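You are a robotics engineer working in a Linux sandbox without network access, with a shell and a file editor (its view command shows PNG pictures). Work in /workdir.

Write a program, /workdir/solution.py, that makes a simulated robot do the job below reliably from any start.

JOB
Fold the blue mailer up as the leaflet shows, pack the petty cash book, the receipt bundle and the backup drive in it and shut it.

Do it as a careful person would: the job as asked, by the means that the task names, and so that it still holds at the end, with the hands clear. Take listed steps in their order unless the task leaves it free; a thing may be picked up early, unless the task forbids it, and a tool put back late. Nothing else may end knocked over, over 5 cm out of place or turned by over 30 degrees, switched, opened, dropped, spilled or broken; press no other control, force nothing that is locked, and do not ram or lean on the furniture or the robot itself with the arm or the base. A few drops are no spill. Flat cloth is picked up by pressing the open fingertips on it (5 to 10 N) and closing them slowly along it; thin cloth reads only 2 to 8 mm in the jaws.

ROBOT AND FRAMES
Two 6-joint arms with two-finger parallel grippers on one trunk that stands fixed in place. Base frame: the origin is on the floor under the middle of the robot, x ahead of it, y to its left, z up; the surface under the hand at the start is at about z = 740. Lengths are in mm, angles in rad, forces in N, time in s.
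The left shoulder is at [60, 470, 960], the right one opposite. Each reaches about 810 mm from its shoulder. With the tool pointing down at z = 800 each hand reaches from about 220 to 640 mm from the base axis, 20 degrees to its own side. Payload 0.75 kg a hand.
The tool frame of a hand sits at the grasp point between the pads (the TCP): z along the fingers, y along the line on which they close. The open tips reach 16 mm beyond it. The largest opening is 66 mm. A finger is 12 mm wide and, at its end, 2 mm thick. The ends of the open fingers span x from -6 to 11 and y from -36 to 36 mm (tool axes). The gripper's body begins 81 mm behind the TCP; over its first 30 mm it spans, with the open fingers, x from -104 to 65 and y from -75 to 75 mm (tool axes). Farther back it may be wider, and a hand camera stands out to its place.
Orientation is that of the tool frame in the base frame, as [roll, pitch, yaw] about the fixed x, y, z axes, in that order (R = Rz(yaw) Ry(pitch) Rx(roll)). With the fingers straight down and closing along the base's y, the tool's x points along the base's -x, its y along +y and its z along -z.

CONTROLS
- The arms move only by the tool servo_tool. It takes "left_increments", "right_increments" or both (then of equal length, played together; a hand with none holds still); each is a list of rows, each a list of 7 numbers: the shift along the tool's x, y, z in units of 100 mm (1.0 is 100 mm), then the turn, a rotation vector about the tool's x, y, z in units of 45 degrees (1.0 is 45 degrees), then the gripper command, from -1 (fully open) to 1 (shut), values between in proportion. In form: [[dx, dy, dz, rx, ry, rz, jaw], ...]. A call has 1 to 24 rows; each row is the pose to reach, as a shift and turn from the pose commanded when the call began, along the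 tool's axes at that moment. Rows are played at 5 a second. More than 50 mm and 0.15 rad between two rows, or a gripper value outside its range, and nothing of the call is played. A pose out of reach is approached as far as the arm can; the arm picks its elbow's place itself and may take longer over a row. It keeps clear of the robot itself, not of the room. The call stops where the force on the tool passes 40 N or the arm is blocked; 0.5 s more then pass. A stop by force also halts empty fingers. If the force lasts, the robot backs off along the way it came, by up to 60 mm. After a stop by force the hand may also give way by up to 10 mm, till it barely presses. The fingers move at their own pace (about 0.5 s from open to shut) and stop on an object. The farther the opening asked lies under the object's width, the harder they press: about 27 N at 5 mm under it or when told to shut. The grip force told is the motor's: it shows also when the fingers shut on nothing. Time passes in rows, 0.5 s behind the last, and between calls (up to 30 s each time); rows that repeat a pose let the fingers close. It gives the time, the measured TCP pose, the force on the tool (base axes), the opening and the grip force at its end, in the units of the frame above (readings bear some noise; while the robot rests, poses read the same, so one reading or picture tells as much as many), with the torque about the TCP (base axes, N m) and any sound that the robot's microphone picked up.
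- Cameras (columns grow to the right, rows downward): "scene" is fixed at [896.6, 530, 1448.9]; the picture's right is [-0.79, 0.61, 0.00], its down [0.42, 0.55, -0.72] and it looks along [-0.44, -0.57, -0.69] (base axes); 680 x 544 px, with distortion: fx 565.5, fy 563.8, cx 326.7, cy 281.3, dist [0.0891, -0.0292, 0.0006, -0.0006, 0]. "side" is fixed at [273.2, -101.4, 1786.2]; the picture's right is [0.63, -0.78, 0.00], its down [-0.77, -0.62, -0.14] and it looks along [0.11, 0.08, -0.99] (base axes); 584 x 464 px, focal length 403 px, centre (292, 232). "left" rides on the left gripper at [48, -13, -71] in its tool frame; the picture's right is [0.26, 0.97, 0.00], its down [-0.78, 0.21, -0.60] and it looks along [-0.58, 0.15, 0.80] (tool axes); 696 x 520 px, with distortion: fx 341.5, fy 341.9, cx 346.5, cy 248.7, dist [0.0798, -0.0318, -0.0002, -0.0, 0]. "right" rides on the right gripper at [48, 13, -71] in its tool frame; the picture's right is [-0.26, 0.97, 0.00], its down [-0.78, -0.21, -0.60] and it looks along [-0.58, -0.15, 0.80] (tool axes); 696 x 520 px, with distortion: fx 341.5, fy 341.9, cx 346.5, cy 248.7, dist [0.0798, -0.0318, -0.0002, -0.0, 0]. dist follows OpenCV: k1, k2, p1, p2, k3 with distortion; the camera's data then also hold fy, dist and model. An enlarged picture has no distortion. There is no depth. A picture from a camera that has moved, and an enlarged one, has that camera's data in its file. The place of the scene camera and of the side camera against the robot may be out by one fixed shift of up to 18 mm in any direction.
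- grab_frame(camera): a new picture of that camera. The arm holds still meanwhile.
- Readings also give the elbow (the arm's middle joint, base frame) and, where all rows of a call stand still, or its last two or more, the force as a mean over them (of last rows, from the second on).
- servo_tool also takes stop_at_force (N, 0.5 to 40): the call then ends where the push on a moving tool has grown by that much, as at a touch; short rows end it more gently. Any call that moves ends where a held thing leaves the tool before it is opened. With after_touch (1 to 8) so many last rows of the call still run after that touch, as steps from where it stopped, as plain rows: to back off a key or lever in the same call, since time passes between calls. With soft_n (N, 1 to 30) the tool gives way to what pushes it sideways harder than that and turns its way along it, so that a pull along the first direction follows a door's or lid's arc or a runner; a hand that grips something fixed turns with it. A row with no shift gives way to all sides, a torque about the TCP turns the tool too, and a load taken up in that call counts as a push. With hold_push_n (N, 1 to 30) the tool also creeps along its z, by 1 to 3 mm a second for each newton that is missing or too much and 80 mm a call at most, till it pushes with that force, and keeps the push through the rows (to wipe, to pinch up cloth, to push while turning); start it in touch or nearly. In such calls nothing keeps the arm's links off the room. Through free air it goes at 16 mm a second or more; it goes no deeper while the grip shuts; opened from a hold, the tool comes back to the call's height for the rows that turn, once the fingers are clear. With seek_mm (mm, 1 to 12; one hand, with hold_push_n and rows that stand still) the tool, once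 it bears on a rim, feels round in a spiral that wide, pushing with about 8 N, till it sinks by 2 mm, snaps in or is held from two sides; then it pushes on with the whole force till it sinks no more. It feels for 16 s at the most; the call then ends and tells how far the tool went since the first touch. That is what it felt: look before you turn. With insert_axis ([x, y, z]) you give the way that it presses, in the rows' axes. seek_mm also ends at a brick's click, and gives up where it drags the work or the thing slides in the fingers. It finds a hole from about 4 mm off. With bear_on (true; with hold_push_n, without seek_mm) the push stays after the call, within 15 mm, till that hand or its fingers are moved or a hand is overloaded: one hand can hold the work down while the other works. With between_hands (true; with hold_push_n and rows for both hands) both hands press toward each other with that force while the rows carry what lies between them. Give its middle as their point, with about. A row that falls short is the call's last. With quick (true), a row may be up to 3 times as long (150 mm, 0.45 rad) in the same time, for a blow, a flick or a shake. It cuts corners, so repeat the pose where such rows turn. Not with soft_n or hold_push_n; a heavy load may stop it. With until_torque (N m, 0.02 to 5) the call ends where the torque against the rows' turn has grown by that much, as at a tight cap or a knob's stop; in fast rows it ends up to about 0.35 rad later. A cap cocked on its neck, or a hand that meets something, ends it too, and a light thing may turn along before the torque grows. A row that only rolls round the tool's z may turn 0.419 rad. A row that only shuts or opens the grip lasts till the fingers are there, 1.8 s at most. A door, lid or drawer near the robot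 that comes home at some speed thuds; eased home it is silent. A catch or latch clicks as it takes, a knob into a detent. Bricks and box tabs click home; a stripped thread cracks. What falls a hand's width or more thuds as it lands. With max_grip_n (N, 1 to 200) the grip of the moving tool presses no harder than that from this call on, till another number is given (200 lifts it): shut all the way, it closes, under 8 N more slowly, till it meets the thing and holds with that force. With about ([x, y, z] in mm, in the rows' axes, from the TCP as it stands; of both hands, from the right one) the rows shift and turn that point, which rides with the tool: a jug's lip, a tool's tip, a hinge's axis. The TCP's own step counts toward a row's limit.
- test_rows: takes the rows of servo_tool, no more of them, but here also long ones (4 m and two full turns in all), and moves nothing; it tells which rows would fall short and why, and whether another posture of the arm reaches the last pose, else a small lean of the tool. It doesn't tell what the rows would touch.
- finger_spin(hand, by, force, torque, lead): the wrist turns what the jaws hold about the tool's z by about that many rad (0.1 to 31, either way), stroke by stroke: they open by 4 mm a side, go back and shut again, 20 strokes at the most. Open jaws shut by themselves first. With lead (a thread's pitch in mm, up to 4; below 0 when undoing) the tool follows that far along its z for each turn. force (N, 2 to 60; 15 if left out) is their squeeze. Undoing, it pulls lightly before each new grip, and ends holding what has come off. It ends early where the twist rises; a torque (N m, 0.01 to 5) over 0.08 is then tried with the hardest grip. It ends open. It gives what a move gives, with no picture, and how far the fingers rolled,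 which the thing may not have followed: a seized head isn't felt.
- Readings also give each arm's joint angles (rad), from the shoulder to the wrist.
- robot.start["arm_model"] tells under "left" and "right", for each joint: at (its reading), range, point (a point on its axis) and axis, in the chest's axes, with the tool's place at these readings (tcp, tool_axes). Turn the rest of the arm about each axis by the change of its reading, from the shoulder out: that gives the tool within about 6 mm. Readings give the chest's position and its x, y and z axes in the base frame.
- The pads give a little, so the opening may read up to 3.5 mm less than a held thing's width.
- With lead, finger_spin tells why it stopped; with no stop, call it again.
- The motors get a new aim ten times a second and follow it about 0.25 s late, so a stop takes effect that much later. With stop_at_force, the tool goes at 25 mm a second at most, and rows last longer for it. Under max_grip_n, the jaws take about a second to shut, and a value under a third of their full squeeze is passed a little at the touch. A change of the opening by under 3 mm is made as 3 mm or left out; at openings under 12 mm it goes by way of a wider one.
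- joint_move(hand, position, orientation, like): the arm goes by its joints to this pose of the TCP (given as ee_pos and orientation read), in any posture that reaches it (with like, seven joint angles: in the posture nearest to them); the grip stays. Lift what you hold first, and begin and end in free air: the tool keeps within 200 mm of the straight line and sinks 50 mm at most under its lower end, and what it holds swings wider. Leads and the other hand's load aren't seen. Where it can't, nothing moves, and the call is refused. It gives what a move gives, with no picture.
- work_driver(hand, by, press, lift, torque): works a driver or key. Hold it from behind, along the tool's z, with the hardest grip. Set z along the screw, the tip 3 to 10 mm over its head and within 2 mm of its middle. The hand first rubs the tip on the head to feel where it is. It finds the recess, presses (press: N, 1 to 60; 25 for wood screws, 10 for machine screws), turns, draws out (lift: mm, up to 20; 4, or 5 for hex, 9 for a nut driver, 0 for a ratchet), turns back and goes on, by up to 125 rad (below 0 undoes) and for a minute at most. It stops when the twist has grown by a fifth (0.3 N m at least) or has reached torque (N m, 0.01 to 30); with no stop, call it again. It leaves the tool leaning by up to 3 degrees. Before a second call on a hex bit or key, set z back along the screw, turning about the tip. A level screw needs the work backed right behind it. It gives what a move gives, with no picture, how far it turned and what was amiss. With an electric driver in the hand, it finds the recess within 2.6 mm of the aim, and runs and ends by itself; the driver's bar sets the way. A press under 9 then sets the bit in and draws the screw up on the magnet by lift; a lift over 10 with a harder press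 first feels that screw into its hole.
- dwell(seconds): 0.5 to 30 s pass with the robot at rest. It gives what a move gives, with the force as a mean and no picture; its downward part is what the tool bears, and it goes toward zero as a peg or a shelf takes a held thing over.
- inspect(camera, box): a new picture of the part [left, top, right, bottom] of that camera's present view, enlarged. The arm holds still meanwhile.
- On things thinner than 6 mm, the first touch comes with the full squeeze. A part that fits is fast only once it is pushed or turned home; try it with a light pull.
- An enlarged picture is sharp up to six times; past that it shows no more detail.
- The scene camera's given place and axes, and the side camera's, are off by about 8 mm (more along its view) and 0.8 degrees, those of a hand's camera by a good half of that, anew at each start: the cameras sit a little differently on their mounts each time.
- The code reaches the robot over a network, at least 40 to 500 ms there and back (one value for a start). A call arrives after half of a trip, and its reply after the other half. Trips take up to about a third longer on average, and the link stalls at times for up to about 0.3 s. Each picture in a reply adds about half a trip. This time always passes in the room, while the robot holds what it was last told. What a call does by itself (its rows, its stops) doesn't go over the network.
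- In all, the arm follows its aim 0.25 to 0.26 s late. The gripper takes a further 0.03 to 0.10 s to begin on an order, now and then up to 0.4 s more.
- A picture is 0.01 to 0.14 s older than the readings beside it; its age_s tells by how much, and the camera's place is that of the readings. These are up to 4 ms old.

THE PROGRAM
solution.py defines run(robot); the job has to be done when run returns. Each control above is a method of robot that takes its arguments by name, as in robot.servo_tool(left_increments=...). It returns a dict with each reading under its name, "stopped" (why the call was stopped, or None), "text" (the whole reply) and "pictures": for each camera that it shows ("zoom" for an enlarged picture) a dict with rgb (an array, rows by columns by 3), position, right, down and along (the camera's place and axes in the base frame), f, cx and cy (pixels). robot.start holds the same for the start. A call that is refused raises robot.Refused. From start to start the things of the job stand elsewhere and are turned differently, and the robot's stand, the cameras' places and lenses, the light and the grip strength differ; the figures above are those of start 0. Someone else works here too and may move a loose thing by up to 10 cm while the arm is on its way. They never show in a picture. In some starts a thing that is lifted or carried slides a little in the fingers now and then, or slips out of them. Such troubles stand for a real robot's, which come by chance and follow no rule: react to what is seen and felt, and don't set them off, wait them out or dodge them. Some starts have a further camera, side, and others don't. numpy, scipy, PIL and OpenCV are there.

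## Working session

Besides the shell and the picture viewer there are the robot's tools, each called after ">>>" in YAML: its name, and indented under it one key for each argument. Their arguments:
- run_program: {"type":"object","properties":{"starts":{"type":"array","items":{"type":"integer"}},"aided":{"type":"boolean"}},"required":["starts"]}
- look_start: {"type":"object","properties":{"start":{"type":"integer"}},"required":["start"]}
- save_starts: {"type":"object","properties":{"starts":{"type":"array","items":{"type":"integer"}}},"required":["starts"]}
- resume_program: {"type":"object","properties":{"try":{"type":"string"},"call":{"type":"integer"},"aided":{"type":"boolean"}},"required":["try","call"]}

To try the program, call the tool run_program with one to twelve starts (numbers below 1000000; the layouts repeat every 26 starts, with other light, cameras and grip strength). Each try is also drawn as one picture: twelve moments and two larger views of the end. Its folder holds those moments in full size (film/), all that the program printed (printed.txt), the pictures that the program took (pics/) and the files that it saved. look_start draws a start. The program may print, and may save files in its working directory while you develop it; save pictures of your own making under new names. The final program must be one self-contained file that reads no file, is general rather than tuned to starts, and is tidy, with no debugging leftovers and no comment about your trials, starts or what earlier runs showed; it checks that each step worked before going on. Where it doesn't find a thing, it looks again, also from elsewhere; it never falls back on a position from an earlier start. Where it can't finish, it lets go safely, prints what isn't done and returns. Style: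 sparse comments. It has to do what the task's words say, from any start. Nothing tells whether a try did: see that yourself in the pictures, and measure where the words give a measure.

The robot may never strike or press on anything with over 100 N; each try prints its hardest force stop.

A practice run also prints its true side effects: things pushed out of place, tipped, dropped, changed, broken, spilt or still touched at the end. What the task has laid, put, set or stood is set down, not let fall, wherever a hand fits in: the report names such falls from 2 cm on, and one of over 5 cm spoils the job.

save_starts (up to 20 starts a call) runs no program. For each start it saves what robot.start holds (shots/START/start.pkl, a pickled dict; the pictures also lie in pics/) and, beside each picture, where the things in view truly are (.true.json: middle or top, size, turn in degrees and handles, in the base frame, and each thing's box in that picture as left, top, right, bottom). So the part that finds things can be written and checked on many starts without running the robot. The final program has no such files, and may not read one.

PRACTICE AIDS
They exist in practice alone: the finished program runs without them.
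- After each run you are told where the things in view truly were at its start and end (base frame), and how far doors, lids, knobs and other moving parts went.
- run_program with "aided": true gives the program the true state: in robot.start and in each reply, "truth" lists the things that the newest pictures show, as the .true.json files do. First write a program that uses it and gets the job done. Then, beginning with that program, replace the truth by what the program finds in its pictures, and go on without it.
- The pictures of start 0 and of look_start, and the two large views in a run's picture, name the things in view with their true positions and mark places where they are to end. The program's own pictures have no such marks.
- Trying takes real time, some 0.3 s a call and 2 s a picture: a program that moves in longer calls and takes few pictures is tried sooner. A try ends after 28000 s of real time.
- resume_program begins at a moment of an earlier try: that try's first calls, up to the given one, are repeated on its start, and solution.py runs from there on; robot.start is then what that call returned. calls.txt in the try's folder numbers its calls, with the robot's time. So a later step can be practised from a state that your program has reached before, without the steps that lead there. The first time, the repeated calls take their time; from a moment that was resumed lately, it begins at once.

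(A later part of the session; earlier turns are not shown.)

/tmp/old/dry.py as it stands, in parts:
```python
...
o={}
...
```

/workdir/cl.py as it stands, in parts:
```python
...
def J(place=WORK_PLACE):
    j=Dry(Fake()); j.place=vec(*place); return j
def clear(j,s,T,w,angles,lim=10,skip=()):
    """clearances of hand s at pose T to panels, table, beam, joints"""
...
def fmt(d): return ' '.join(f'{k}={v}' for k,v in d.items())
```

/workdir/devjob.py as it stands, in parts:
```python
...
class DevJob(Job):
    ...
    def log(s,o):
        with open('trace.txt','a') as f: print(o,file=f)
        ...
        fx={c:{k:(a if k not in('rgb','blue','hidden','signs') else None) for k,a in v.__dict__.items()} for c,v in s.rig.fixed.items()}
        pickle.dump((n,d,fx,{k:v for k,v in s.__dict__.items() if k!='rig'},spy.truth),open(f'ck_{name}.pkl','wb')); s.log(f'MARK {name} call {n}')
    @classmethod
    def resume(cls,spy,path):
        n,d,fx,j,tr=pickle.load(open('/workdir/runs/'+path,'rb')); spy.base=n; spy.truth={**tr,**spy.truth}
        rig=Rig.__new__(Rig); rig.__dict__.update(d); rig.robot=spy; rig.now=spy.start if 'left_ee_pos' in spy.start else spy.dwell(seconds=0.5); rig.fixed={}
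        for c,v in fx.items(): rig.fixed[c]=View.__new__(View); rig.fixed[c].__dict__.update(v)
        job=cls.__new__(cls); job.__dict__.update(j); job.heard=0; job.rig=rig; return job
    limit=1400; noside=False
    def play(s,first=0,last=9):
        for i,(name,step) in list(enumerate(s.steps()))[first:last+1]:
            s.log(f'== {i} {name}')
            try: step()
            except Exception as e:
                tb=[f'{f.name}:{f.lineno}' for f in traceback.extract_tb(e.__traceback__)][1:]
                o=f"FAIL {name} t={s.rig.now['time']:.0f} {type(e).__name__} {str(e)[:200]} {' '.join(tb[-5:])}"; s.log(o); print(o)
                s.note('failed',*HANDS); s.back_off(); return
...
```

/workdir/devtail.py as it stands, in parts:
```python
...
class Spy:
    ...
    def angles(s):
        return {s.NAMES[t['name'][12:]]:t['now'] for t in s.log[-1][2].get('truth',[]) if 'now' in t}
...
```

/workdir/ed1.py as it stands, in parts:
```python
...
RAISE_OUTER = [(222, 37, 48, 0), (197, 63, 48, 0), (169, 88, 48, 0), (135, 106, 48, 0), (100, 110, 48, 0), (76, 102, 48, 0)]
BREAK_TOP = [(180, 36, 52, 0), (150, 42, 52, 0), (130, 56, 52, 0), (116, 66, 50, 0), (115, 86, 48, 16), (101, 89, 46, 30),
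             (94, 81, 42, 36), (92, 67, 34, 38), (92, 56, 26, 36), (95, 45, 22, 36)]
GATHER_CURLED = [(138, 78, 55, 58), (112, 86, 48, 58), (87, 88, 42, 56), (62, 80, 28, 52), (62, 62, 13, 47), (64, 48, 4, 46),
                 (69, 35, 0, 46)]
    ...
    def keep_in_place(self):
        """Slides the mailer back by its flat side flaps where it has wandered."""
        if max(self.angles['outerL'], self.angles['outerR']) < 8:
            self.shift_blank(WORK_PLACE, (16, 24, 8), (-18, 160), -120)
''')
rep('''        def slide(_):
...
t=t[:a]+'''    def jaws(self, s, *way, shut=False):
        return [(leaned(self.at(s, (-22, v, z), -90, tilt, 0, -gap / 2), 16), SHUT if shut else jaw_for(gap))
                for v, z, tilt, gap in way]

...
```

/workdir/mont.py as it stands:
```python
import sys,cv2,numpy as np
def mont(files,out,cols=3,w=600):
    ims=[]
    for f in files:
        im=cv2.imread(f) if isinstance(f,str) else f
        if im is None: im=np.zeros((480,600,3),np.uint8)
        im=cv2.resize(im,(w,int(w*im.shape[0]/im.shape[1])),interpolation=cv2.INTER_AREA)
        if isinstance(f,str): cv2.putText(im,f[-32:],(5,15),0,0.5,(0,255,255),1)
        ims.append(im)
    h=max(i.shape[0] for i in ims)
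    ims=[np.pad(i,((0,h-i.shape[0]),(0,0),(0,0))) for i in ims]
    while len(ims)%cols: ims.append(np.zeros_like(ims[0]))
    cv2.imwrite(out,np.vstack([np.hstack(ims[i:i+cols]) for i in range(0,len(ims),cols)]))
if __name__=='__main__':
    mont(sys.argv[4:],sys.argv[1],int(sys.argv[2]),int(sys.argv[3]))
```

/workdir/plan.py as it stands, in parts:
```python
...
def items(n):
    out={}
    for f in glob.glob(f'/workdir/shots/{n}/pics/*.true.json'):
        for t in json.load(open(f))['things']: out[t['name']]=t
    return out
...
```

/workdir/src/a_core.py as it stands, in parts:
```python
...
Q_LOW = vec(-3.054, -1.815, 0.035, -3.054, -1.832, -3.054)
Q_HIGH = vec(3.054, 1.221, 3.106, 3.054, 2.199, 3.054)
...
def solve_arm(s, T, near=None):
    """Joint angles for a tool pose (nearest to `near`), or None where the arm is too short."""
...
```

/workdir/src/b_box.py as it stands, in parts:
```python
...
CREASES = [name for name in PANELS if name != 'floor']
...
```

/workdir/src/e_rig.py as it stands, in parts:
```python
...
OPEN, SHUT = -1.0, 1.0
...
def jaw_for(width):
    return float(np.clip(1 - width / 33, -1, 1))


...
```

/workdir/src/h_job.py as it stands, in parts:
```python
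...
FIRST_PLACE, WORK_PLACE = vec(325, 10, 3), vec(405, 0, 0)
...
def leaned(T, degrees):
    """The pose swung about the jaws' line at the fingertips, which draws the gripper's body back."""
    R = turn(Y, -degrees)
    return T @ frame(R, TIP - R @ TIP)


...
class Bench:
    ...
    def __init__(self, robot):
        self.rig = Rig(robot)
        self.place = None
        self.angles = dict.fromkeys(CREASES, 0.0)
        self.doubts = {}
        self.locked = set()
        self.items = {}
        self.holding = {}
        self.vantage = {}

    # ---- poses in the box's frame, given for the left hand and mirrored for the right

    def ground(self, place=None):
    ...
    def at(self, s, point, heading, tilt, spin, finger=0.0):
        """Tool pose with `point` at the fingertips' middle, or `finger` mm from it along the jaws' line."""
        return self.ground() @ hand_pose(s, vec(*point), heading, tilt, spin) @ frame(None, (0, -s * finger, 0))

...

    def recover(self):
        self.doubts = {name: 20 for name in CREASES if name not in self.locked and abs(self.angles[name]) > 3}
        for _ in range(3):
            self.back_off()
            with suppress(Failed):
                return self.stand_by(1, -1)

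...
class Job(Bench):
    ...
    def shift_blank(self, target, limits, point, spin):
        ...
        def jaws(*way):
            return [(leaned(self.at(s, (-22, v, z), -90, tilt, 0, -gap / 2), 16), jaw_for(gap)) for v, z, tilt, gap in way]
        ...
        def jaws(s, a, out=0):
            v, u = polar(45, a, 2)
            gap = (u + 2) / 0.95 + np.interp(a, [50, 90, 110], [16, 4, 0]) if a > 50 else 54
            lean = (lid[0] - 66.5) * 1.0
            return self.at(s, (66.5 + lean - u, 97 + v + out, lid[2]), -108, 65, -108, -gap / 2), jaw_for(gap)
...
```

```bash
cd /workdir && cat src/e_rig.py; cat corner.py; cat cl.py; cat e21.py devtail.py
```

```text
# ---------------------------------------------------------------- moving

OPEN, SHUT = -1.0, 1.0
STIFFNESS = vec(170, 330, 230, 65, 100, 10) * 1000


def slack(s, q):
    """How far each joint sags under its command, and how far friction holds it back (rad)."""
    reach = np.linalg.norm(apply(links(s, q)[-1], (0, 0, -130))[:2] - (60, 470 * s)) / 100 - 4
    return (np.radians([0, 1.2 + 0.32 * reach, 0.27, 0, 0.05, 0]),
            np.radians([0.15, 1.05 + 0.12 * reach, 0.4, 0.15, 0.22, 0.16]))


def jaw_for(width):
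    return float(np.clip(1 - width / 33, -1, 1))


class Rig:
    """The two arms. Poses are true tool poses; joint offsets and friction are made up for on the way to the motors."""

    def __init__(self, robot):
        self.robot = robot
        self.now = robot.start
        self.error = {h: np.zeros(12) for h in HANDS}
        self.fixed = {c: View(p) for c, p in robot.start['pictures'].items() if c in ('scene', 'side')}
        self.jaw = {h: OPEN for h in HANDS}
        self.adrift = set(HANDS)  # hands whose commanded pose is known only roughly: at the start and after a stop
        self.clicks = 0
        self.aim, self.goal, self.lean, self.bias, self.load = {}, {}, {}, {}, {}
        for h in HANDS:
            self.sync(h)

    def call(self, control, **arguments):
        try:
            self.now = getattr(self.robot, control)(**arguments)
        except self.robot.Refused as refusal:
            self.goal = {h: self.pose(h) for h in HANDS}
            raise Failed(f'the robot refused: {refusal}') from None
        self.clicks += ''.join(re.findall(r'heard:.*', self.now['text'])).count('click')

    def sync(self, h):
        self.aim[h], self.goal[h] = self.reading(h), self.pose(h)
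        self.lean[h], self.bias[h], self.load[h] = np.zeros(6), np.zeros(6), np.zeros(3)

    def command(self, h, q):
        sag, friction = slack(SIDE[h], q)
        q = q + self.lean[h] * friction - sag + self.bias[h] + self.load[h] @ jacobian(SIDE[h], q)[:3] / STIFFNESS
        return links(SIDE[h], q - np.radians(self.error[h][:6]))[-1]

    def jump(self, h, T):
        """Goes by the joints; afterwards the commanded pose is known exactly."""
        q = self.solve(h, T, None)
        aim = self.command(h, q)
        self.call('joint_move', hand=h, position=aim[:3, 3].tolist(),
                  orientation=Rotation.from_matrix(aim[:3, :3]).as_euler('xyz').tolist(),
                  like=np.insert(q * joint_signs(SIDE[h]), 2, 0).tolist())
        if self.now['stopped']:
            self.halt(self.now['stopped'])
        self.aim[h], self.goal[h] = aim, T
        self.adrift.discard(h)

    def halt(self, why, hands=HANDS):
        self.adrift.update(hands)
        for h in hands:
            self.sync(h)
        raise Failed(why)

    def reading(self, h):
        return frame(Rotation.from_euler('xyz', self.now[h + '_orientation']).as_matrix(), self.now[h + '_ee_pos'])

    def motors(self, h, T=None):
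        q = np.delete(self.now[h + '_joint angles'], 2) * joint_signs(SIDE[h])
        exact = solve_arm(SIDE[h], self.reading(h) if T is None else T, q)
        return exact if exact is not None and np.abs(exact - q).max() < 0.02 else q

    def joints(self, h):
        return self.motors(h) + np.radians(self.error[h][:6])

    def pose(self, h):
        return links(SIDE[h], self.joints(h))[-1]

    def force(self, h):
        return np.array(self.now[h + '_force'], float)

    def width(self, h):
        return self.now[h + '_gripper_width']

    def send(self, paths, **options):
        """Plays motor poses, {hand: [(pose, jaw), ...]}; goes on where card has only slipped from between the pads."""
        slips = 0
        while any(paths.values()):
            rows = {}
            for h, path in paths.items():
                steps = [(inv(self.aim[h]) @ T, jaw) for T, jaw in path[:24]]
                rows[h + '_increments'] = [[*(D[:3, 3] / 100).tolist(), *(rotvec(D[:3, :3]) / (np.pi / 4)).tolist(), jaw]
                                           for D, jaw in steps]
            self.call('servo_tool', **rows, **options)
            for h, path in paths.items():
                self.aim[h], self.jaw[h] = path[:24][-1]
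            stop = self.now['stopped']
            if not stop and 'out of reach' in self.now['text']:
                self.halt('a pose was out of reach', list(paths))
            if not stop:
                paths = {h: path[24:] for h, path in paths.items()}
                continue
            self.adrift, slips = set(HANDS), slips + 1
            slipped = re.search(r'row (\d+).*held thing left', stop)
            if not slipped or slips > 8:
                self.halt(stop)
            rest = {h: path[int(slipped.group(1)):] or path[-1:] for h, path in paths.items()}
            count = max(map(len, rest.values()))
            rest = {h: rest.get(h) or [(self.aim[h], self.jaw[h])] * count for h in HANDS}
            self.aim = {h: self.reading(h) for h in HANDS}
            paths = self.spread(rest)

    def plan(self, paths, step, by_joints=False):
        """Joint angles and jaw values, row by row, on the way through the given poses."""
        state = {h: (self.goal[h], self.jaw[h], solve_arm(SIDE[h], self.goal[h], self.joints(h))) for h in paths}
        rows = {h: [] for h in paths}
        for i in range(max(map(len, paths.values()))):
            ends, count = {}, 1
            for h, path in paths.items():
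                point = path[min(i, len(path) - 1)]
                T, jaw = point if isinstance(point, tuple) else (point, state[h][1])
                ends[h] = (T, jaw, self.solve(h, T, None if by_joints else state[h][2]))
                D = inv(state[h][0]) @ T
                count = max(count, np.linalg.norm(apply(D, TIP) - TIP) / step,
                            np.linalg.norm(rotvec(D[:3, :3])) / min(0.125, step / 120),
                            np.abs(ends[h][2] - state[h][2]).max() / 0.15 * by_joints)
            count = int(np.ceil(count))
            for h, (T, jaw, end) in ends.items():
                A, before, begin = state[h]
                q = begin
                for t in np.arange(1, count + 1) / count:
                    q = begin + t * (end - begin) if by_joints else self.solve(h, blend(A, T, t), q)
                    rows[h].append((q, float(before + t * (jaw - before))))
                state[h] = (T, jaw, q)
        return rows

    def reaches(self, h, T):
        q = solve_arm(SIDE[h], T)
        return q is not None and in_range(q - np.radians(self.error[h][:6]), 0.04)

    def solve(self, h, T, near):
        q = solve_arm(SIDE[h], T, near)
        if q is None or not in_range(q - np.radians(self.error[h][:6]), 0.015):
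            raise Failed(f'the {h} arm cannot reach {np.round(T[:3, 3])}')
        return q

    def drive(self, rows, **options):
        """Plays planned rows, with each motor led by its friction in the way it is to turn."""
        paths = {}
        for h, path in rows.items():
            at, paths[h] = solve_arm(SIDE[h], self.goal[h], self.joints(h)), []
            for q, jaw in path:
                self.lean[h] = np.clip(self.lean[h] + (q - at) / 0.002, -1, 1)
                self.bias[h] = self.bias[h] * np.exp(-np.abs(q - at).max() / 0.3)
                paths[h].append((self.command(h, q), jaw))
                at = q
            self.goal[h] = links(SIDE[h], at)[-1]
        self.send(self.spread(paths), **options)

    def spread(self, paths):
        """Puts rows in between wherever a step is longer than the robot takes."""
        out, before = {h: [] for h in paths}, dict(self.aim)
        for row in zip(*paths.values()):
            steps = [inv(before[h]) @ T for h, (T, _) in zip(paths, row)]
            n = 1 + int(max(max(np.linalg.norm(D[:3, 3]) / 49, np.linalg.norm(rotvec(D[:3, :3])) / 0.145) for D in steps))
            for h, (T, jaw) in zip(paths, row):
                out[h] += [(blend(before[h], T, (i + 1) / n), jaw) for i in range(n)]
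                before[h] = T
        return out

    def move(self, paths, step=30.0, **options):
        """Straight pieces through poses, {hand: [pose or (pose, jaw), ...]}; the hands keep in step."""
        self.drive(self.plan(paths, step), **options)

    def go(self, h, *path, **options):
        self.move({h: list(path)}, **options)

    def swing(self, paths):
        """Like move, but by the joints: for free air."""
        for h in self.adrift & set(paths):
            self.jump(h, self.goal[h])
        self.drive(self.plan(paths, 40.0, by_joints=True))

    def grip(self, h, jaw, force=200):
        self.send({h: [(self.aim[h], jaw)]}, max_grip_n=force)

    def wait(self, seconds):
        self.call('dwell', seconds=seconds)

    def tip(self, h):
        return apply(self.pose(h), TIP)

    def miss(self, h):
        return self.tip(h) - apply(self.goal[h], TIP)

    def settle(self, *hands, within=1.0, tries=4):
        """Creeps up on the goal joint by joint: a joint that fell short is asked for that much more."""
        for _ in range(tries):
            paths = {}
            for h in hands:
                if np.linalg.norm(self.miss(h)) > within:
                    s, q = SIDE[h], self.joints(h)
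                    goal = solve_arm(s, self.goal[h], q)
                    lag = goal - q
                    far = np.abs(lag) * np.linalg.norm(jacobian(s, q)[:3], axis=0) > 0.4 * within
                    self.bias[h] = np.clip(self.bias[h] + far * lag * np.where(lag * self.lean[h] > 0, 1, 0.5), -0.012, 0.012)
                    self.lean[h] = np.where(far, np.sign(lag), self.lean[h])
                    paths[h] = [(self.command(h, goal), self.jaw[h])]
            if not paths:
                break
            self.send(self.spread(paths))

    def press(self, loads, rows=3):
        """Changes, over some rows, the force that each hand is to bear on its work where it stands."""
        paths = {}
        for h, load in loads.items():
            q, paths[h] = solve_arm(SIDE[h], self.goal[h], self.joints(h)), []
            for self.load[h] in np.linspace(self.load[h], load, rows + 1)[1:]:
                paths[h].append((self.command(h, q), self.jaw[h]))
        self.send(self.spread(paths))

    def relax(self, *hands, lift=0.3):
        """Takes the load off hands that press down, too little for the joints' friction to let them rise."""
        paths = {}
        for h in hands:
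            q = self.joints(h)
            rise = np.linalg.lstsq(jacobian(SIDE[h], q), vec(0, 0, 1, 0, 0, 0), rcond=1e-6)[0]
            self.goal[h], self.bias[h], self.load[h] = self.pose(h), np.zeros(6), np.zeros(3)
            self.lean[h] = lift * np.clip(rise / 0.001, -1, 1)
            paths[h] = [(self.command(h, q), self.jaw[h])]
        self.send(self.spread(paths))

    def view(self, camera, picture):
        view = View(picture)
        if camera in HANDS:
            view.motors = self.motors(camera, view.pose @ inv(MOUNT[SIDE[camera]]))
            view.pose = camera_pose(SIDE[camera], view.motors, self.error[camera])
        else:
            view.pose = self.fixed[camera].pose
        hulls = []
        for h in HANDS:
            hulls += arm_hulls(SIDE[h], self.joints(h), self.width(h))[:2 if h == camera else None]
        hide(view, hulls, 6 if camera in HANDS else 2)
        return view

    def look(self, camera):
        return self.view(camera, self.robot.grab_frame(camera=camera)['pictures'][camera])

    def zoom(self, camera, points):
        """An enlarged picture of the points from a fixed camera."""
        whole = self.fixed[camera]
        px = whole.project(points)
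        half = whole.size * min(np.max(np.ptp(px, axis=0) / whole.size), 1) / 2
        middle = np.clip((px.min(0) + px.max(0)) / 2, half, whole.size - half)
        box = np.r_[middle - half, middle + half].round().astype(int).tolist()
        return self.view(camera, self.robot.inspect(camera=camera, box=box)['pictures']['zoom'])
import sys,itertools,traceback,collections
from dry import *
import dry,dev
def run(place,stage,angles=None):
    f=Fake(); f.on=len(sys.argv)>3; j=f.job=Dry(f); j.place=vec(*place); j.items={k:vec(300,440,90) for k in THINGS}
    dev.find_item=lambda name,*a:(1,j.items[name]); j.rig.look=lambda c:None
    worst={}
    orig=j.rig.solve
    def solve(h,T,near):
        q=solve_arm(SIDE[h],T,near)
        st=[x for x in insp.stack(0) if x.filename.endswith('h_job.py')]
        key=' '.join(f'{x.function}:{x.lineno}' for x in st[:2])
        if q is None: worst[(key,'reach')]=-1; raise Failed('short '+key)
        m=np.degrees(np.minimum(q-Q_LOW,Q_HIGH-q))
        if m.min()<7: k=(key,f'{h[0]}j{m.argmin()}'); worst[k]=min(worst.get(k,99),round(m.min(),1))
        return q
    j.rig.solve=solve
    j.shift_blank=lambda *a:None
    on=f.on; f.on=False; j.stand_by(1,-1); f.on=on
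    if stage==1: j.see_to('b',lambda:j.angles['back']>38,j.start_back_wall,(7.5,))
    else:
        j.angles.update(back=52,wingL=16)
        for name,step in j.steps()[1:]: step()
    return worst
if __name__=='__main__':
    stage=int(sys.argv[1]); P,L=(FIRST_PLACE,eval(sys.argv[2])) if stage==1 else (WORK_PLACE,eval(sys.argv[2]))
    allw={}
    for c in [(0,0,0)]+list(itertools.product((-.6,.6),repeat=3))+[tuple(k*e) for e in np.eye(3,dtype=int).tolist() for e in [np.array(e)] for k in(1,-1)]:
        if len(sys.argv)>3: print('CORNER',c)
        try: w=run(P+np.multiply(c,L),stage)
        except Failed as e: print(c,e); continue
        for k,v in w.items(): allw.setdefault(k,{})[c]=v
    for k,v in allw.items(): print(k,'nominal',v.get((0,0,0)),'worst',min(v.values()),min(v,key=v.get))
from dry import *
def plate3(o,st=5):
    g=np.stack(np.meshgrid(np.arange(o[:,0].min(),o[:,0].max(),st),np.arange(o[:,1].min(),o[:,1].max(),st)),-1).reshape(-1,2)
    g=g[inside(o,g)]; return np.vstack([np.c_[g,np.zeros(len(g))],rim_samples(o,3)[0]])
PL3={n:plate3(p[3]) for n,p in PANELS.items()}
def J(place=WORK_PLACE):
    j=Dry(Fake()); j.place=vec(*place); return j
def clear(j,s,T,w,angles,lim=10,skip=()):
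    """clearances of hand s at pose T to panels, table, beam, joints"""
    q=solve_arm(s,T); out={}
    if q is None: return {'reach':-99}
    m=np.degrees(np.minimum(q-Q_LOW,Q_HIGH-q))
    if m.min()<10: out[f'j{m.argmin()}']=round(m.min())
    if np.degrees(q[4])<14: out['sing']=round(np.degrees(q[4]))
    F=panel_frames(on_table(*j.place),angles)
    for nm,H in zip(NAMES,arm_hulls(s,q,w)):
        if nm in('upper','fore'): continue
        lo=H[H[:,2]<885]
        if len(lo) and lo[:,0].min()-195<lim: out[nm+'-BEAM']=round(lo[:,0].min()-195)
        if H[:,2].min()-TABLE<lim: out[nm+'-TABLE']=round(H[:,2].min()-TABLE)
        e=EQ(H)
        for p in PANELS:
            if p in skip: continue
            d=(apply(F[p],PL3[p])@e[:,:3].T+e[:,3]).max(1).min()-1.4
            if d<lim: out[f'{nm}-{p}']=round(d)
    return out
def hh(s,T,w,T2,w2,lim=18):
    A,B=arm_hulls(s,solve_arm(s,T),w),arm_hulls(-s,solve_arm(-s,T2),w2); out={}
    for na,a in zip(NAMES,A):
        for nb,b in zip(NAMES,B):
            if 'upper' not in(na,nb) and (d:=gap(a,b))<lim: out[f'HH{na}-{nb}']=round(d)
    return out
def fmt(d): return ' '.join(f'{k}={v}' for k,v in d.items())
def experiment(robot):
    job=DevJob(robot); job.noside=int(robot.start['left_ee_pos'][0]*10)%3==0; job.play()


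import pickle
class Spy:
    def __init__(s,robot):
        s.r=robot; s.start=robot.start; s.Refused=robot.Refused; s.log=[]; s.truth={}; s.tag=''
        s.note('start',{},robot.start)
    def note(s,name,k,r):
        for t in r.get('truth') or []: s.truth[t['name'].replace('blue mailer ','')]={**t,'n':len(s.log)+s.base}
        d={a:b for a,b in r.items() if a!='pictures'}
        P={c:{a:(b if a!='rgb' else cv2.imencode('.jpg',np.ascontiguousarray(b),[cv2.IMWRITE_JPEG_QUALITY,98,cv2.IMWRITE_JPEG_SAMPLING_FACTOR,cv2.IMWRITE_JPEG_SAMPLING_FACTOR_444])[1]) for a,b in p.items()} for c,p in r.get('pictures',{}).items()}
        s.log.append((name,k,d,P,s.tag))
    def __getattr__(s,name):
        def f(**k):
            r=getattr(s.r,name)(**k); s.note(name,k,r); return r
        return f
    def mark(s,name,rig,**extra):
        """checkpoint for resume_program"""
        d={k:v for k,v in rig.__dict__.items() if k not in('robot','now')}
        n=len(s.log)-1+s.base
        pickle.dump((n,d,extra,s.truth),open(f'ck_{name}.pkl','wb')); print('MARK',name,'call',n)
    base=0
    NAMES={'front wall':'front','back wall':'back','lid':'lid','tuck flap':'tuck',**{f'{a} {b}':c+a[0].upper() for a in('left','right') for b,c in(('back ear','earB'),('front ear','earF'),('lid wing','wing'),('outer wall','outer'),('wall top','top'),('inner wall','inner'))}}
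    def angles(s):
        return {s.NAMES[t['name'][12:]]:t['now'] for t in s.log[-1][2].get('truth',[]) if 'now' in t}
    def tell(s,tag,rig=None,*hands):
        b=s.truth.get('blue mailer',{})
        o=f"{tag} box{b.get('centre')} {b.get('yaw',0)+90} t{b.get('tilt')} "+' '.join(f'{k}={v:.0f}' for k,v in sorted(s.angles().items()) if abs(v)>0.9)
        for h in hands: o+=f" |{h[0]} miss{rig.miss(h)} F{rig.force(h).round().astype(int)} w{rig.width(h):.0f}"
        print(o)
    def restore(s,path):
        n,d,extra,tr=pickle.load(open('/workdir/runs/'+path,'rb')); s.base=n; s.truth={**tr,**s.truth}
        rig=Rig.__new__(Rig); rig.__dict__.update(d); rig.robot=s; rig.now=s.start if 'left_ee_pos' in s.start else s.dwell(seconds=0.5)
        if 'lean' not in d: rig.lean={h:np.zeros(6) for h in HANDS}; rig.bias={h:np.zeros(6) for h in HANDS}
        if 'load' not in d: rig.load={h:np.zeros(3) for h in HANDS}
        return rig,extra
    def save(s): pickle.dump(s.log,open('log.pkl','wb')); pickle.dump(s.obs,open('obs.pkl','wb'))
    obs=[]
np.set_printoptions(suppress=True,linewidth=200,precision=1)
def run(robot):
    spy=Spy(robot)
    try: experiment(spy)
    except Exception:
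        import traceback; print(traceback.format_exc()[-900:])
    finally: spy.save()
```

```bash
cd /workdir && sed -i 's/self.shift_blank(WORK_PLACE, (16, 24, 8), (-18, 160), -120)/self.shift_blank(WORK_PLACE, (16, 24, 6.5), (-15, 160), -140)/' src/h_job.py && cat dry.py && cat > c5.py <<'E'
from cl import *
import dev
for place in [(405,0,0),(405,0,6.5),(405,0,-6.5),(420,0,0),(390,0,0),(405,22,0),(405,-22,0),(415,14,4),(415,14,-4),(395,-14,4),(395,-14,-4),(395,14,4),(395,14,-4)]:
    j=J(place); o=[]
    for way in (BREAK_TOP,[(77, 53, 16, 46), (64, 54, 8, 60), (60, 52, 4, 62), (68, 36, 0, 55)],RAISE_OUTER,GATHER_CURLED):
        r=[]
        for T,_ in j.jaws(1,*way):
            q=solve_arm(1,T); m=np.degrees(np.minimum(q-Q_LOW,Q_HIGH-q)) if q is not None else None
            r.append('X' if q is None else f'{np.degrees(q[3]):.0f}/{np.degrees(q[4]):.0f}')
        o.append(' '.join(r))
    print(place,' | '.join(o[:2]))
print(np.degrees(Q_LOW),np.degrees(Q_HIGH))
E
python3 c5.py
```

```text
import os; os.environ['OPENBLAS_NUM_THREADS']='1'
from dev import *
from scipy.spatial import ConvexHull
import inspect as insp
NAMES=['fA','fB','rail','d405','bridge','cam','neck','upper','fore','fore2','wrist']
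def plate2(o):
    g=np.stack(np.meshgrid(np.arange(o[:,0].min(),o[:,0].max(),12),np.arange(o[:,1].min(),o[:,1].max(),12)),-1).reshape(-1,2)
    g=g[inside(o,g)]; return np.vstack([np.c_[g,np.zeros(len(g))],rim_samples(o,5)[0]])
PL2={n:plate2(p[3]) for n,p in PANELS.items()}
EQ=lambda H: np.unique(ConvexHull(H).equations.round(5),axis=0)
def dense(H): return np.linspace(H[:,None],H[None],5).reshape(-1,3)
def gap(A,B):
    if np.linalg.norm(A.mean(0)-B.mean(0))>260: return 99
    f=lambda A,B:(dense(B)@(e:=EQ(A))[:,:3].T+e[:,3]).max(1).min()
    return min(f(A,B),f(B,A))
class Fake:
    def __init__(s):
        s.cmd={h:rest_pose(SIDE[h]) for h in HANDS}; s.w={h:66. for h in HANDS}; s.t=0; s.n=0; s.job=None; s.q={h:solve_arm(SIDE[h],s.cmd[h]) for h in HANDS}
        s.start={**s.reply(),'pictures':{}}; s.on=True
    def reply(s):
        r={'stopped':None,'text':'','time':s.t}
        for h in HANDS:
            T=s.cmd[h]; r.update({h+'_ee_pos':T[:3,3],h+'_orientation':Rotation.from_matrix(T[:3,:3]).as_euler('xyz'),h+'_joint angles':np.insert(s.q[h]*joint_signs(SIDE[h]),2,0),h+'_force':[0,0,0],h+'_gripper_width':max(s.w[h],1.8)})
        return r
    def dwell(s,seconds): s.t+=seconds+0.6; s.n+=1; return s.reply()
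    def joint_move(s,hand,position,orientation,like):
        s.cmd[hand]=frame(Rotation.from_euler('xyz',orientation).as_matrix(),position); s.q[hand]=solve_arm(SIDE[hand],s.cmd[hand]); s.t+=2.5; return s.reply()
    def servo_tool(s,**k):
        T0=dict(s.cmd); hs=[h for h in HANDS if h+'_increments' in k]; n=len(k[hs[0]+'_increments']); s.t+=0.75+0.2*n; s.n+=1; worst={}
        def rec(key,d,lim):
            if d<lim: worst[key]=min(worst.get(key,99),round(d))
        j=s.job
        if s.on and j.place is not None:
            F=panel_frames(on_table(*j.place),j.angles); P=[(m,apply(F[m],PL2[m])) for m in PANELS]; allP=np.vstack([p for m,p in P]); lab=sum([[m]*len(p) for m,p in P],[])
        for i in range(n):
            for h in hs:
                r=np.array(k[h+'_increments'][i]); s.cmd[h]=T0[h]@frame(rot(r[3:6]*np.pi/4),r[:3]*100); s.w[h]=33*(1-r[6]); s.q[h]=solve_arm(SIDE[h],s.cmd[h],s.q[h])
            if not s.on or (n-1-i)%2: continue
            HH={h:arm_hulls(SIDE[h],s.q[h],s.w[h]) for h in HANDS}
            for h in hs:
                q=s.q[h]; m=np.degrees(np.minimum(q-Q_LOW,Q_HIGH-q)); rec(f'{h[0]}.j{m.argmin()}',m.min(),9); rec(h[0]+'.sing',np.degrees(q[4]),14)
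                for nm,H in zip(NAMES,HH[h]):
                    if nm=='upper': continue
                    lo=H[H[:,2]<885]
                    if len(lo): rec(f'{h[0]}.{nm}-BEAM',lo[:,0].min()-195,3)
                    if nm not in('fA','fB'): rec(f'{h[0]}.{nm}-TABLE',H[:,2].min()-TABLE,14)
                    if j.place is not None and nm!='fore':
                        e=EQ(H); d=(allP@e[:,:3].T+e[:,3]).max(1); a=d.argmin()
                        if nm in('fA','fB'):
                            if 'swing' in [f.function for f in insp.stack(0)[:6]]: rec(f'{h[0]}.f-{lab[a]}',d[a]-1.4,8)
                        else: rec(f'{h[0]}.{nm}-{lab[a]}',d[a]-1.4,8)
            if np.linalg.norm(s.cmd['left'][:3,3]-s.cmd['right'][:3,3])<330:
                for na,A in zip(NAMES,HH['left']):
                    for nb,B in zip(NAMES,HH['right']):
                        if 'upper' not in(na,nb): rec(f'HH {na}-{nb}',gap(A,B),18)
        if worst:
            st=[f'{f.function}:{f.lineno}' for f in insp.stack(0) if f.filename.endswith(('h_job.py','g_cal.py'))]
            print(f'{s.t:.0f}',' '.join(st[:2]),' '.join(f'{k}={v}' for k,v in worst.items()))
        return s.reply()
import builtins
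import dev
dev.slack=lambda s,q:(np.zeros(6),np.zeros(6))
dev.STIFFNESS=STIFFNESS*1e6
class Dry(Job):
    force=None
    def observe(s):
        for k in s.doubts:
            if k=='wingL' and s.angles[k]==6: s.angles[k]=11
            if k=='outerL' or k=='outerR': s.rig.clicks=2
            if k[:4]=='earB' and s.angles[k]>80: s.angles['back']=80
        s.doubts={}
        if s.force: s.stand_by(*[k for k in (1,-1) if k not in s.holding],vantage=s.force)
    def drag(s,paths,force,step):
        loc=insp.stack(0)[1].frame.f_locals; Job.drag(s,paths,force,step)
        for n in loc.get('names',[]): s.items[n]=vec(*loc['spots'][n][1],s.items[n][2])
    def locate(s,names):
        for n in range(3): s.look_out(HANDS,n)
        return []
    def carries(s,h): return True
    def note(s,*a): pass
    def mark(s,*a): pass
Fake.Refused=ZeroDivisionError
if __name__=='__main__':
    n=int(sys.argv[1]); o={}
    for f in glob.glob(f'shots/{n}/pics/*.true.json'):
        for t in json.load(open(f))['things']: o[t['name']]=t
    f=Fake(); j=f.job=Dry(f); b=o['blue mailer']; j.place=vec(*b['centre'][:2],b['yaw']+90)
    j.items={k:vec(*o[k]['centre'][:2],o[k]['yaw']+90) for k in THINGS}
    dev.calibrate=lambda rig:j.place; dev.find_item=lambda name,*a:(1,j.items[name]); j.rig.look=lambda c:None
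    want=[int(a) for a in sys.argv[2].split(',')] if len(sys.argv)>2 else range(10); force=sys.argv[3] if len(sys.argv)>3 else None
    for i,(name,step) in enumerate(j.steps()):
        f.on=i in want
        if f.on: print('==',i,name,round(f.t),f.n)
        if i==1: j.observe=lambda:(Dry.observe(j),setattr(j,'force',force))
        step()
        if i==max(want): break
    print('time',f.t,f.n)
(405, 0, 0) -122/42 -125/39 -125/36 -123/31 -116/28 -114/24 -108/19 -80/12 -28/12 -11/14 | 5/24 14/35 16/41 19/44
(405, 0, 6.5) -140/43 -143/39 -143/35 -142/29 -137/24 -135/20 -131/15 -95/6 -4/9 7/13 | 14/25 17/37 18/43 20/47
(405, 0, -6.5) -106/44 -109/41 -109/39 -106/35 -100/32 -98/29 -92/25 -72/19 -39/17 -24/17 | -3/24 10/34 14/40 17/42
(420, 0, 0) -119/42 -122/39 -121/36 -119/31 -112/28 -109/24 -103/20 -74/13 -28/14 -13/16 | 4/25 13/36 15/42 18/45
(390, 0, 0) -126/43 -129/40 -129/37 -127/31 -121/27 -119/24 -114/19 -87/11 -28/11 -9/13 | 7/23 15/35 17/40 19/43
(405, 22, 0) -119/44 -123/41 -123/38 -121/33 -115/30 -113/26 -108/21 -86/14 -37/12 -18/13 | 4/22 14/33 16/39 19/41
(405, -22, 0) -125/40 -128/37 -127/34 -124/29 -117/25 -114/22 -107/17 -72/11 -20/13 -7/16 | 7/26 14/38 16/44 18/47
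(415, 14, 4) -129/43 -132/39 -132/36 -130/30 -124/26 -122/23 -117/18 -88/10 -23/10 -5/13 | 9/23 15/35 17/41 19/44
(415, 14, -4) -108/44 -111/41 -111/39 -109/34 -103/32 -100/29 -95/24 -75/18 -39/16 -24/16 | -2/24 10/34 14/39 18/42
(395, -14, 4) -138/42 -140/38 -140/34 -139/28 -133/24 -131/20 -126/15 -86/7 -8/10 5/14 | 12/25 16/38 18/44 19/47
(395, -14, -4) -116/42 -119/39 -119/36 -116/32 -109/29 -106/26 -100/21 -75/15 -32/14 -16/16 | 2/25 12/36 15/41 18/44
(395, 14, 4) -133/44 -137/41 -137/37 -136/31 -130/27 -129/23 -125/18 -100/9 -20/8 -1/11 | 11/22 17/34 18/40 20/43
(395, 14, -4) -112/44 -116/42 -116/39 -114/34 -108/31 -106/28 -101/24 -81/16 -41/14 -24/14 | -0/22 12/33 15/38 19/41
[-174.98 -103.99    2.01 -174.98 -104.97 -174.98] [174.98  69.96 177.96 174.98 125.99 174.98]
```

```bash
cd /workdir && cat > c5.py <<'E'
from cl import *
import dev
ang={**dict.fromkeys(CREASES,0.),'front':88,'back':88,'lid':-3,'earFL':88,'earFR':88,'earBL':88,'earBR':88,'wingL':5}
skip=('outerL','topL','innerL')
for lean in (16,12,8):
  for place in [(405,0,0),(405,0,8),(395,-14,8)]:
    j=J(place); print(lean,place)
    for way in (BREAK_TOP[4:],[(77, 53, 16, 46), (64, 54, 8, 60), (60, 52, 4, 62), (68, 36, 0, 55),(80,7,-2,44)],):
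        r=[]
        for v,z,tilt,gap in way:
            T=leaned(j.at(1,(-22,v,z),-90,tilt,0,-gap/2),lean)
            q=solve_arm(1,T)
            r.append(f'{np.degrees(q[3]):.0f}/{np.degrees(q[4]):.0f} '+fmt({k:v for k,v in clear(j,1,T,gap,ang,8,skip).items() if k!='sing' and 'ear' not in k and 'floor' not in k and 'TABLE' not in k}))
        print('   ',' ; '.join(r))
E
python3 c5.py; grep -h "obs \[" runs/050_start18/trace.txt | awk '{print $1,$3,$4,$5}' | tr '\n' ' '
```

```text
16 (405, 0, 0)
    -116/28  ; -114/24  ; -108/19  ; -80/12  ; -28/12  ; -11/14 
    5/24  ; 14/35  ; 16/41  ; 19/44  ; 21/43 fB-front=4
16 (405, 0, 8)
    -142/23  ; -141/19  ; -138/14  ; -101/4  ; 3/9  ; 12/13 
    16/25  ; 18/38  ; 18/44  ; 20/47  ; 22/46 fB-front=4
16 (395, -14, 8)
    -147/22  ; -147/18  ; -145/13  ; -101/3  ; 10/10  ; 16/14 
    17/26  ; 18/39  ; 19/45  ; 20/49  ; 21/47 fB-front=4
12 (405, 0, 0)
    -104/30  ; -101/27  ; -94/23  ; -68/17 d405-wingL=8 ; -33/18 d405-wingL=7 ; -20/19 d405-wingL=6
    -3/28 d405-wingL=7 ; 7/39  ; 10/44  ; 13/47  ; 15/46 d405-wingL=7
12 (405, 0, 8)
    -126/24  ; -123/21  ; -116/16  ; -74/9 d405-wingL=8 ; -18/13 d405-wingL=7 ; -6/16 d405-wingL=6
    5/27 d405-wingL=7 ; 11/40  ; 12/46  ; 14/49  ; 16/48 d405-wingL=7
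12 (395, -14, 8)
    -131/23  ; -128/19  ; -120/14  ; -71/8 d405-wingL=8 ; -12/13 d405-wingL=7 ; -2/17 d405-wingL=6
    7/28 d405-wingL=7 ; 11/41  ; 12/47  ; 14/50  ; 16/49 d405-wingL=7
8 (405, 0, 0)
    -94/33  ; -90/30  ; -83/27  ; -61/23 d405-wingL=1 ; -35/24 d405-wingL=0 ; -25/25 d405-wingL=-1
    -9/32 d405-wingL=0 ; 1/43 d405-lid=5 d405-wingL=3 ; 5/48 d405-lid=5 d405-wingL=3 ; 8/51 d405-lid=4 d405-wingL=3 ; 10/49 d405-lid=2 d405-wingL=1
8 (405, 0, 8)
    -113/27  ; -108/24  ; -99/19  ; -66/15 d405-wingL=1 ; -28/18 d405-wingL=0 ; -17/21 d405-wingL=-1
    -3/30 d405-wingL=0 ; 4/42 d405-lid=5 d405-wingL=3 ; 7/48 d405-lid=5 d405-wingL=3 ; 9/52 d405-lid=4 d405-wingL=3 ; 10/50 d405-lid=2 d405-wingL=1
8 (395, -14, 8)
    -116/25  ; -112/22  ; -102/18  ; -64/14 d405-wingL=1 ; -24/18 d405-wingL=0 ; -14/21 d405-wingL=-1
    -2/31 d405-wingL=0 ; 5/43 d405-lid=5 d405-wingL=3 ; 7/49 d405-lid=5 d405-wingL=3 ; 9/53 d405-lid=4 d405-wingL=3 ; 10/51 d405-lid=2 d405-wingL=1
121 [313 89 8.8] 145 [332 15 0.1] 157 [334 17 0.5] 196 [336 18 -0.4] 212 [336 19 -0.4] 277 [334 19 0.7] 296 [406 -3 -0.1] 311 [409 -1 -0.2] 352 [409 -1 -0.1] 396 [409 -1 -0.2] 417 [409 -2 -0.2] 462 [409 -2 -0.1] 482 [411 0 -0.0] 520 [403 1 2.7] 537 [403 1 2.7] 568 [403 1 2.6] 598 [403 1 2.5] 617 [403 1 2.7] 647 [403 1 2.7] 677 [403 1 2.7] 710 [410 6 7.3] 753 [410 6 7.7] 809 [410 7 7.9] 837 [410 7 7.9] 870 [410 7 7.9] 898 [410 7 8.1] 939 [410 6 7.9] 992 [410 5 7.9] 1046 [410 5 7.8] 1083 [410 5 7.8] 1121 [410 5 7.8] 1154 [411 2 9.1] 1184 [409 1 8.6] 1200 [409 1 8.6] 1232 [409 1 8.3] 1280 [409 1 8.3] 
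```

```bash
cd /workdir && for d in runs/050_start*; do echo "$d $(grep -E '^(FAIL|DONE)' $d/trace.txt | cut -c1-150)"; done
python3 - <<'E'
import re
p='src/h_job.py'; t=open(p).read()
t=t.replace("""        return [(leaned(self.at(s, (-22, v, z), -90, tilt, 0, -gap / 2), 16), SHUT if shut else jaw_for(gap))
""","""        lean = 16 - np.clip(0.55 * s * self.place[2], 0, 4.5)  # keeps the wrist from passing straight
        return [(leaned(self.at(s, (-22, v, z), -90, tilt, 0, -gap / 2), lean), SHUT if shut else jaw_for(gap))
""")
open(p,'w').write(t)
p='devjob.py'; t=open(p).read()
t=t.replace("    limit=1400; noside=False","""    def one_pass(s,side):
        x=s.rig.robot.start['left_ee_pos'][0]; left=abs(x-341.9)<0.25 or (abs(x-281.9)>0.25 and int(x)%2==0)
        r=left==(side>0); s.log(f'    one_pass={r}'); return r
    limit=1650; noside=False""")
open(p,'w').write(t)
E
python3 corner.py 2 "(16,24,6.5)" 2>&1 | tail -20
```

```text
runs/050_start11 FAIL rolling the left side in t=1089 Failed rolling a side wall in did not succeed <lambda>:1737 fold_side:1535 see_to:1827 see_to:1160
runs/050_start12 FAIL rolling the left side in t=1062 Failed rolling a side wall in did not succeed <lambda>:1737 fold_side:1535 see_to:1827 see_to:1160
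runs/050_start14 FAIL folding the ears in t=585 Failed folding an ear did not succeed fold_ears:1461 see_to:1827 see_to:1160
runs/050_start16 FAIL rolling the left side in t=850 TimeoutError too many troubles act:1821 attempt:1529 see_to:1827 see_to:1154 act:1824
runs/050_start18 DONE t=1289 helped 0
runs/050_start19 FAIL raising the front and back walls t=613 Failed folding the back wall did not succeed raise_walls:1428 see_to:1827 see_to:1160
runs/050_start26 FAIL raising the front and back walls t=549 Failed folding the back wall did not succeed raise_walls:1428 see_to:1827 see_to:1160
runs/050_start29 FAIL raising the front and back walls t=1161 TimeoutError too many troubles raise_walls:1428 see_to:1827 see_to:1154 act:1824
runs/050_start34 FAIL folding the ears in t=602 Failed folding an ear did not succeed fold_ears:1461 see_to:1827 see_to:1160
runs/050_start39 FAIL rolling the left side in t=1034 TimeoutError too many troubles attempt:1525 fold_ears:1461 see_to:1827 see_to:1154 act:1824
runs/050_start41 FAIL folding the ears in t=640 Failed folding an ear did not succeed fold_ears:1461 see_to:1827 see_to:1160
runs/050_start43 FAIL rolling the left side in t=841 TimeoutError too many troubles attempt:1525 fold_ears:1461 see_to:1827 see_to:1154 act:1824
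('press_on:191 hold:212', 'rj5') nominal None worst 5.0 (-0.6, -0.6, -0.6)
('push_back_wall:418 crease_back_wall:430', 'lj1') nominal None worst 0.1 (0.6, -0.6, -0.6)
('lift_off:197 let_go:217', 'rj5') nominal None worst 6.1 (-0.6, -0.6, -0.6)
('crease_ear:466 <lambda>:479', 'lj1') nominal None worst 1.0 (np.int64(0), np.int64(0), np.int64(-1))
('crease_ear:466 <lambda>:479', 'rj1') nominal None worst 1.0 (np.int64(0), np.int64(0), np.int64(1))
('push_back_wall:417 crease_back_wall:430', 'lj1') nominal None worst 2.6 (np.int64(0), np.int64(0), np.int64(-1))
('crease_ear:467 <lambda>:479', 'lj1') nominal None worst 2.7 (np.int64(0), np.int64(0), np.int64(-1))
('put_in:635 <lambda>:664', 'lj1') nominal None worst 5.6 (np.int64(0), np.int64(-1), np.int64(0))
('put_in:637 <lambda>:664', 'lj1') nominal None worst 4.2 (np.int64(0), np.int64(-1), np.int64(0))
('put_in:648 <lambda>:664', 'lj1') nominal None worst 5.8 (np.int64(0), np.int64(-1), np.int64(0))
('crease_ear:467 <lambda>:479', 'rj1') nominal None worst 2.7 (np.int64(0), np.int64(0), np.int64(1))
```

```bash
cd /workdir && python3 - <<'E'
p='src/h_job.py'; t=open(p).read()
t=t.replace("""        self.vantage = {}

""","""        self.vantage = {}
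        self.troubled = False

""",1)
t=t.replace("""    def recover(self):
""","""    def recover(self):
        self.troubled = True
""",1)
t=t.replace("""        \"\"\"Slides the mailer back by its flat side flaps where it has wandered.\"\"\"
        if max(self.angles['outerL'], self.angles['outerR']) < 8:
            self.shift_blank(WORK_PLACE, (16, 24, 6.5), (-15, 160), -140)
""","""        \"\"\"Slides the mailer back by its flat side flaps where it has wandered; more exactly after trouble.\"\"\"
        if max(self.angles['outerL'], self.angles['outerR']) < 8:
            self.shift_blank(WORK_PLACE, (11, 15, 4) if self.troubled else (16, 24, 6.5), (-15, 160), -140)
        self.troubled = False
""",1)
open(p,'w').write(t)
E
./mk.sh devjob.py e21.py && python3 dry.py 11 2>&1 | tail -45
```

```text
451 crease_ear:470 <lambda>:482 r.d405-wingR=-1
460 crease_ear:474 <lambda>:482 r.d405-wingR=2
== 3 rolling the right side in 463 183
471 push_back_wall:421 square_walls:490 r.d405-wingR=-2 r.rail-wingR=-3 r.bridge-wingR=6
474 push_back_wall:426 square_walls:490 r.rail-wingR=-2 r.d405-wingR=1 r.bridge-wingR=7
521 begin_way:516 curl_side:534 r.rail-TABLE=12
526 begin_way:518 curl_side:534 r.rail-TABLE=12
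546 curl_side:541 roll_side:552 r.sing=11
558 roll_side:555 attempt:591 HH rail-rail=14
562 roll_side:560 attempt:591 HH rail-rail=15
563 roll_side:559 attempt:591 HH rail-rail=15
565 roll_side:560 attempt:591 r.rail-front=5 HH rail-rail=8
566 roll_side:559 attempt:591 r.rail-front=5 HH rail-rail=8
567 roll_side:560 attempt:591 r.rail-front=3 HH rail-rail=6
568 roll_side:562 attempt:591 r.rail-front=3 HH rail-rail=6
569 roll_side:563 attempt:591 r.rail-front=3 HH rail-rail=6
== 4 rolling the left side in 583 233
648 begin_way:516 curl_side:534 l.rail-TABLE=12
654 begin_way:518 curl_side:534 l.rail-TABLE=12
673 curl_side:541 roll_side:552 l.sing=11
685 roll_side:555 attempt:591 HH rail-rail=14
689 roll_side:560 attempt:591 HH rail-rail=15
690 roll_side:559 attempt:591 HH rail-rail=15
692 roll_side:560 attempt:591 l.rail-front=4 HH rail-rail=8
693 roll_side:559 attempt:591 l.rail-front=4 HH rail-rail=8
694 roll_side:560 attempt:591 l.rail-front=2 HH rail-rail=6
696 roll_side:562 attempt:591 l.rail-front=2 HH rail-rail=6
697 roll_side:563 attempt:591 l.rail-front=2 HH rail-rail=6
== 5 packing the petty cash book 710 287
732 put_in:638 <lambda>:667 r.rail-lid=3
734 put_in:640 <lambda>:667 r.rail-lid=2
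735 put_in:650 <lambda>:667 r.rail-lid=2
738 put_in:651 <lambda>:667 r.rail-lid=3
== 6 packing the receipt bundle 740 302
754 put_in:638 <lambda>:667 r.rail-lid=4
756 put_in:640 <lambda>:667 r.rail-lid=3
757 put_in:650 <lambda>:667 r.rail-lid=3
== 7 packing the backup drive 762 314
777 put_in:640 <lambda>:667 l.rail-lid=4
778 put_in:650 <lambda>:667 l.rail-lid=4
== 8 folding the wings 783 326
== 9 shutting the lid 829 339
873 shut_lid:768 see_to:155 l.cam-tuck=7
876 shut_lid:768 see_to:155 l.rail-tuck=-5
time 903.7500000000008 367
```

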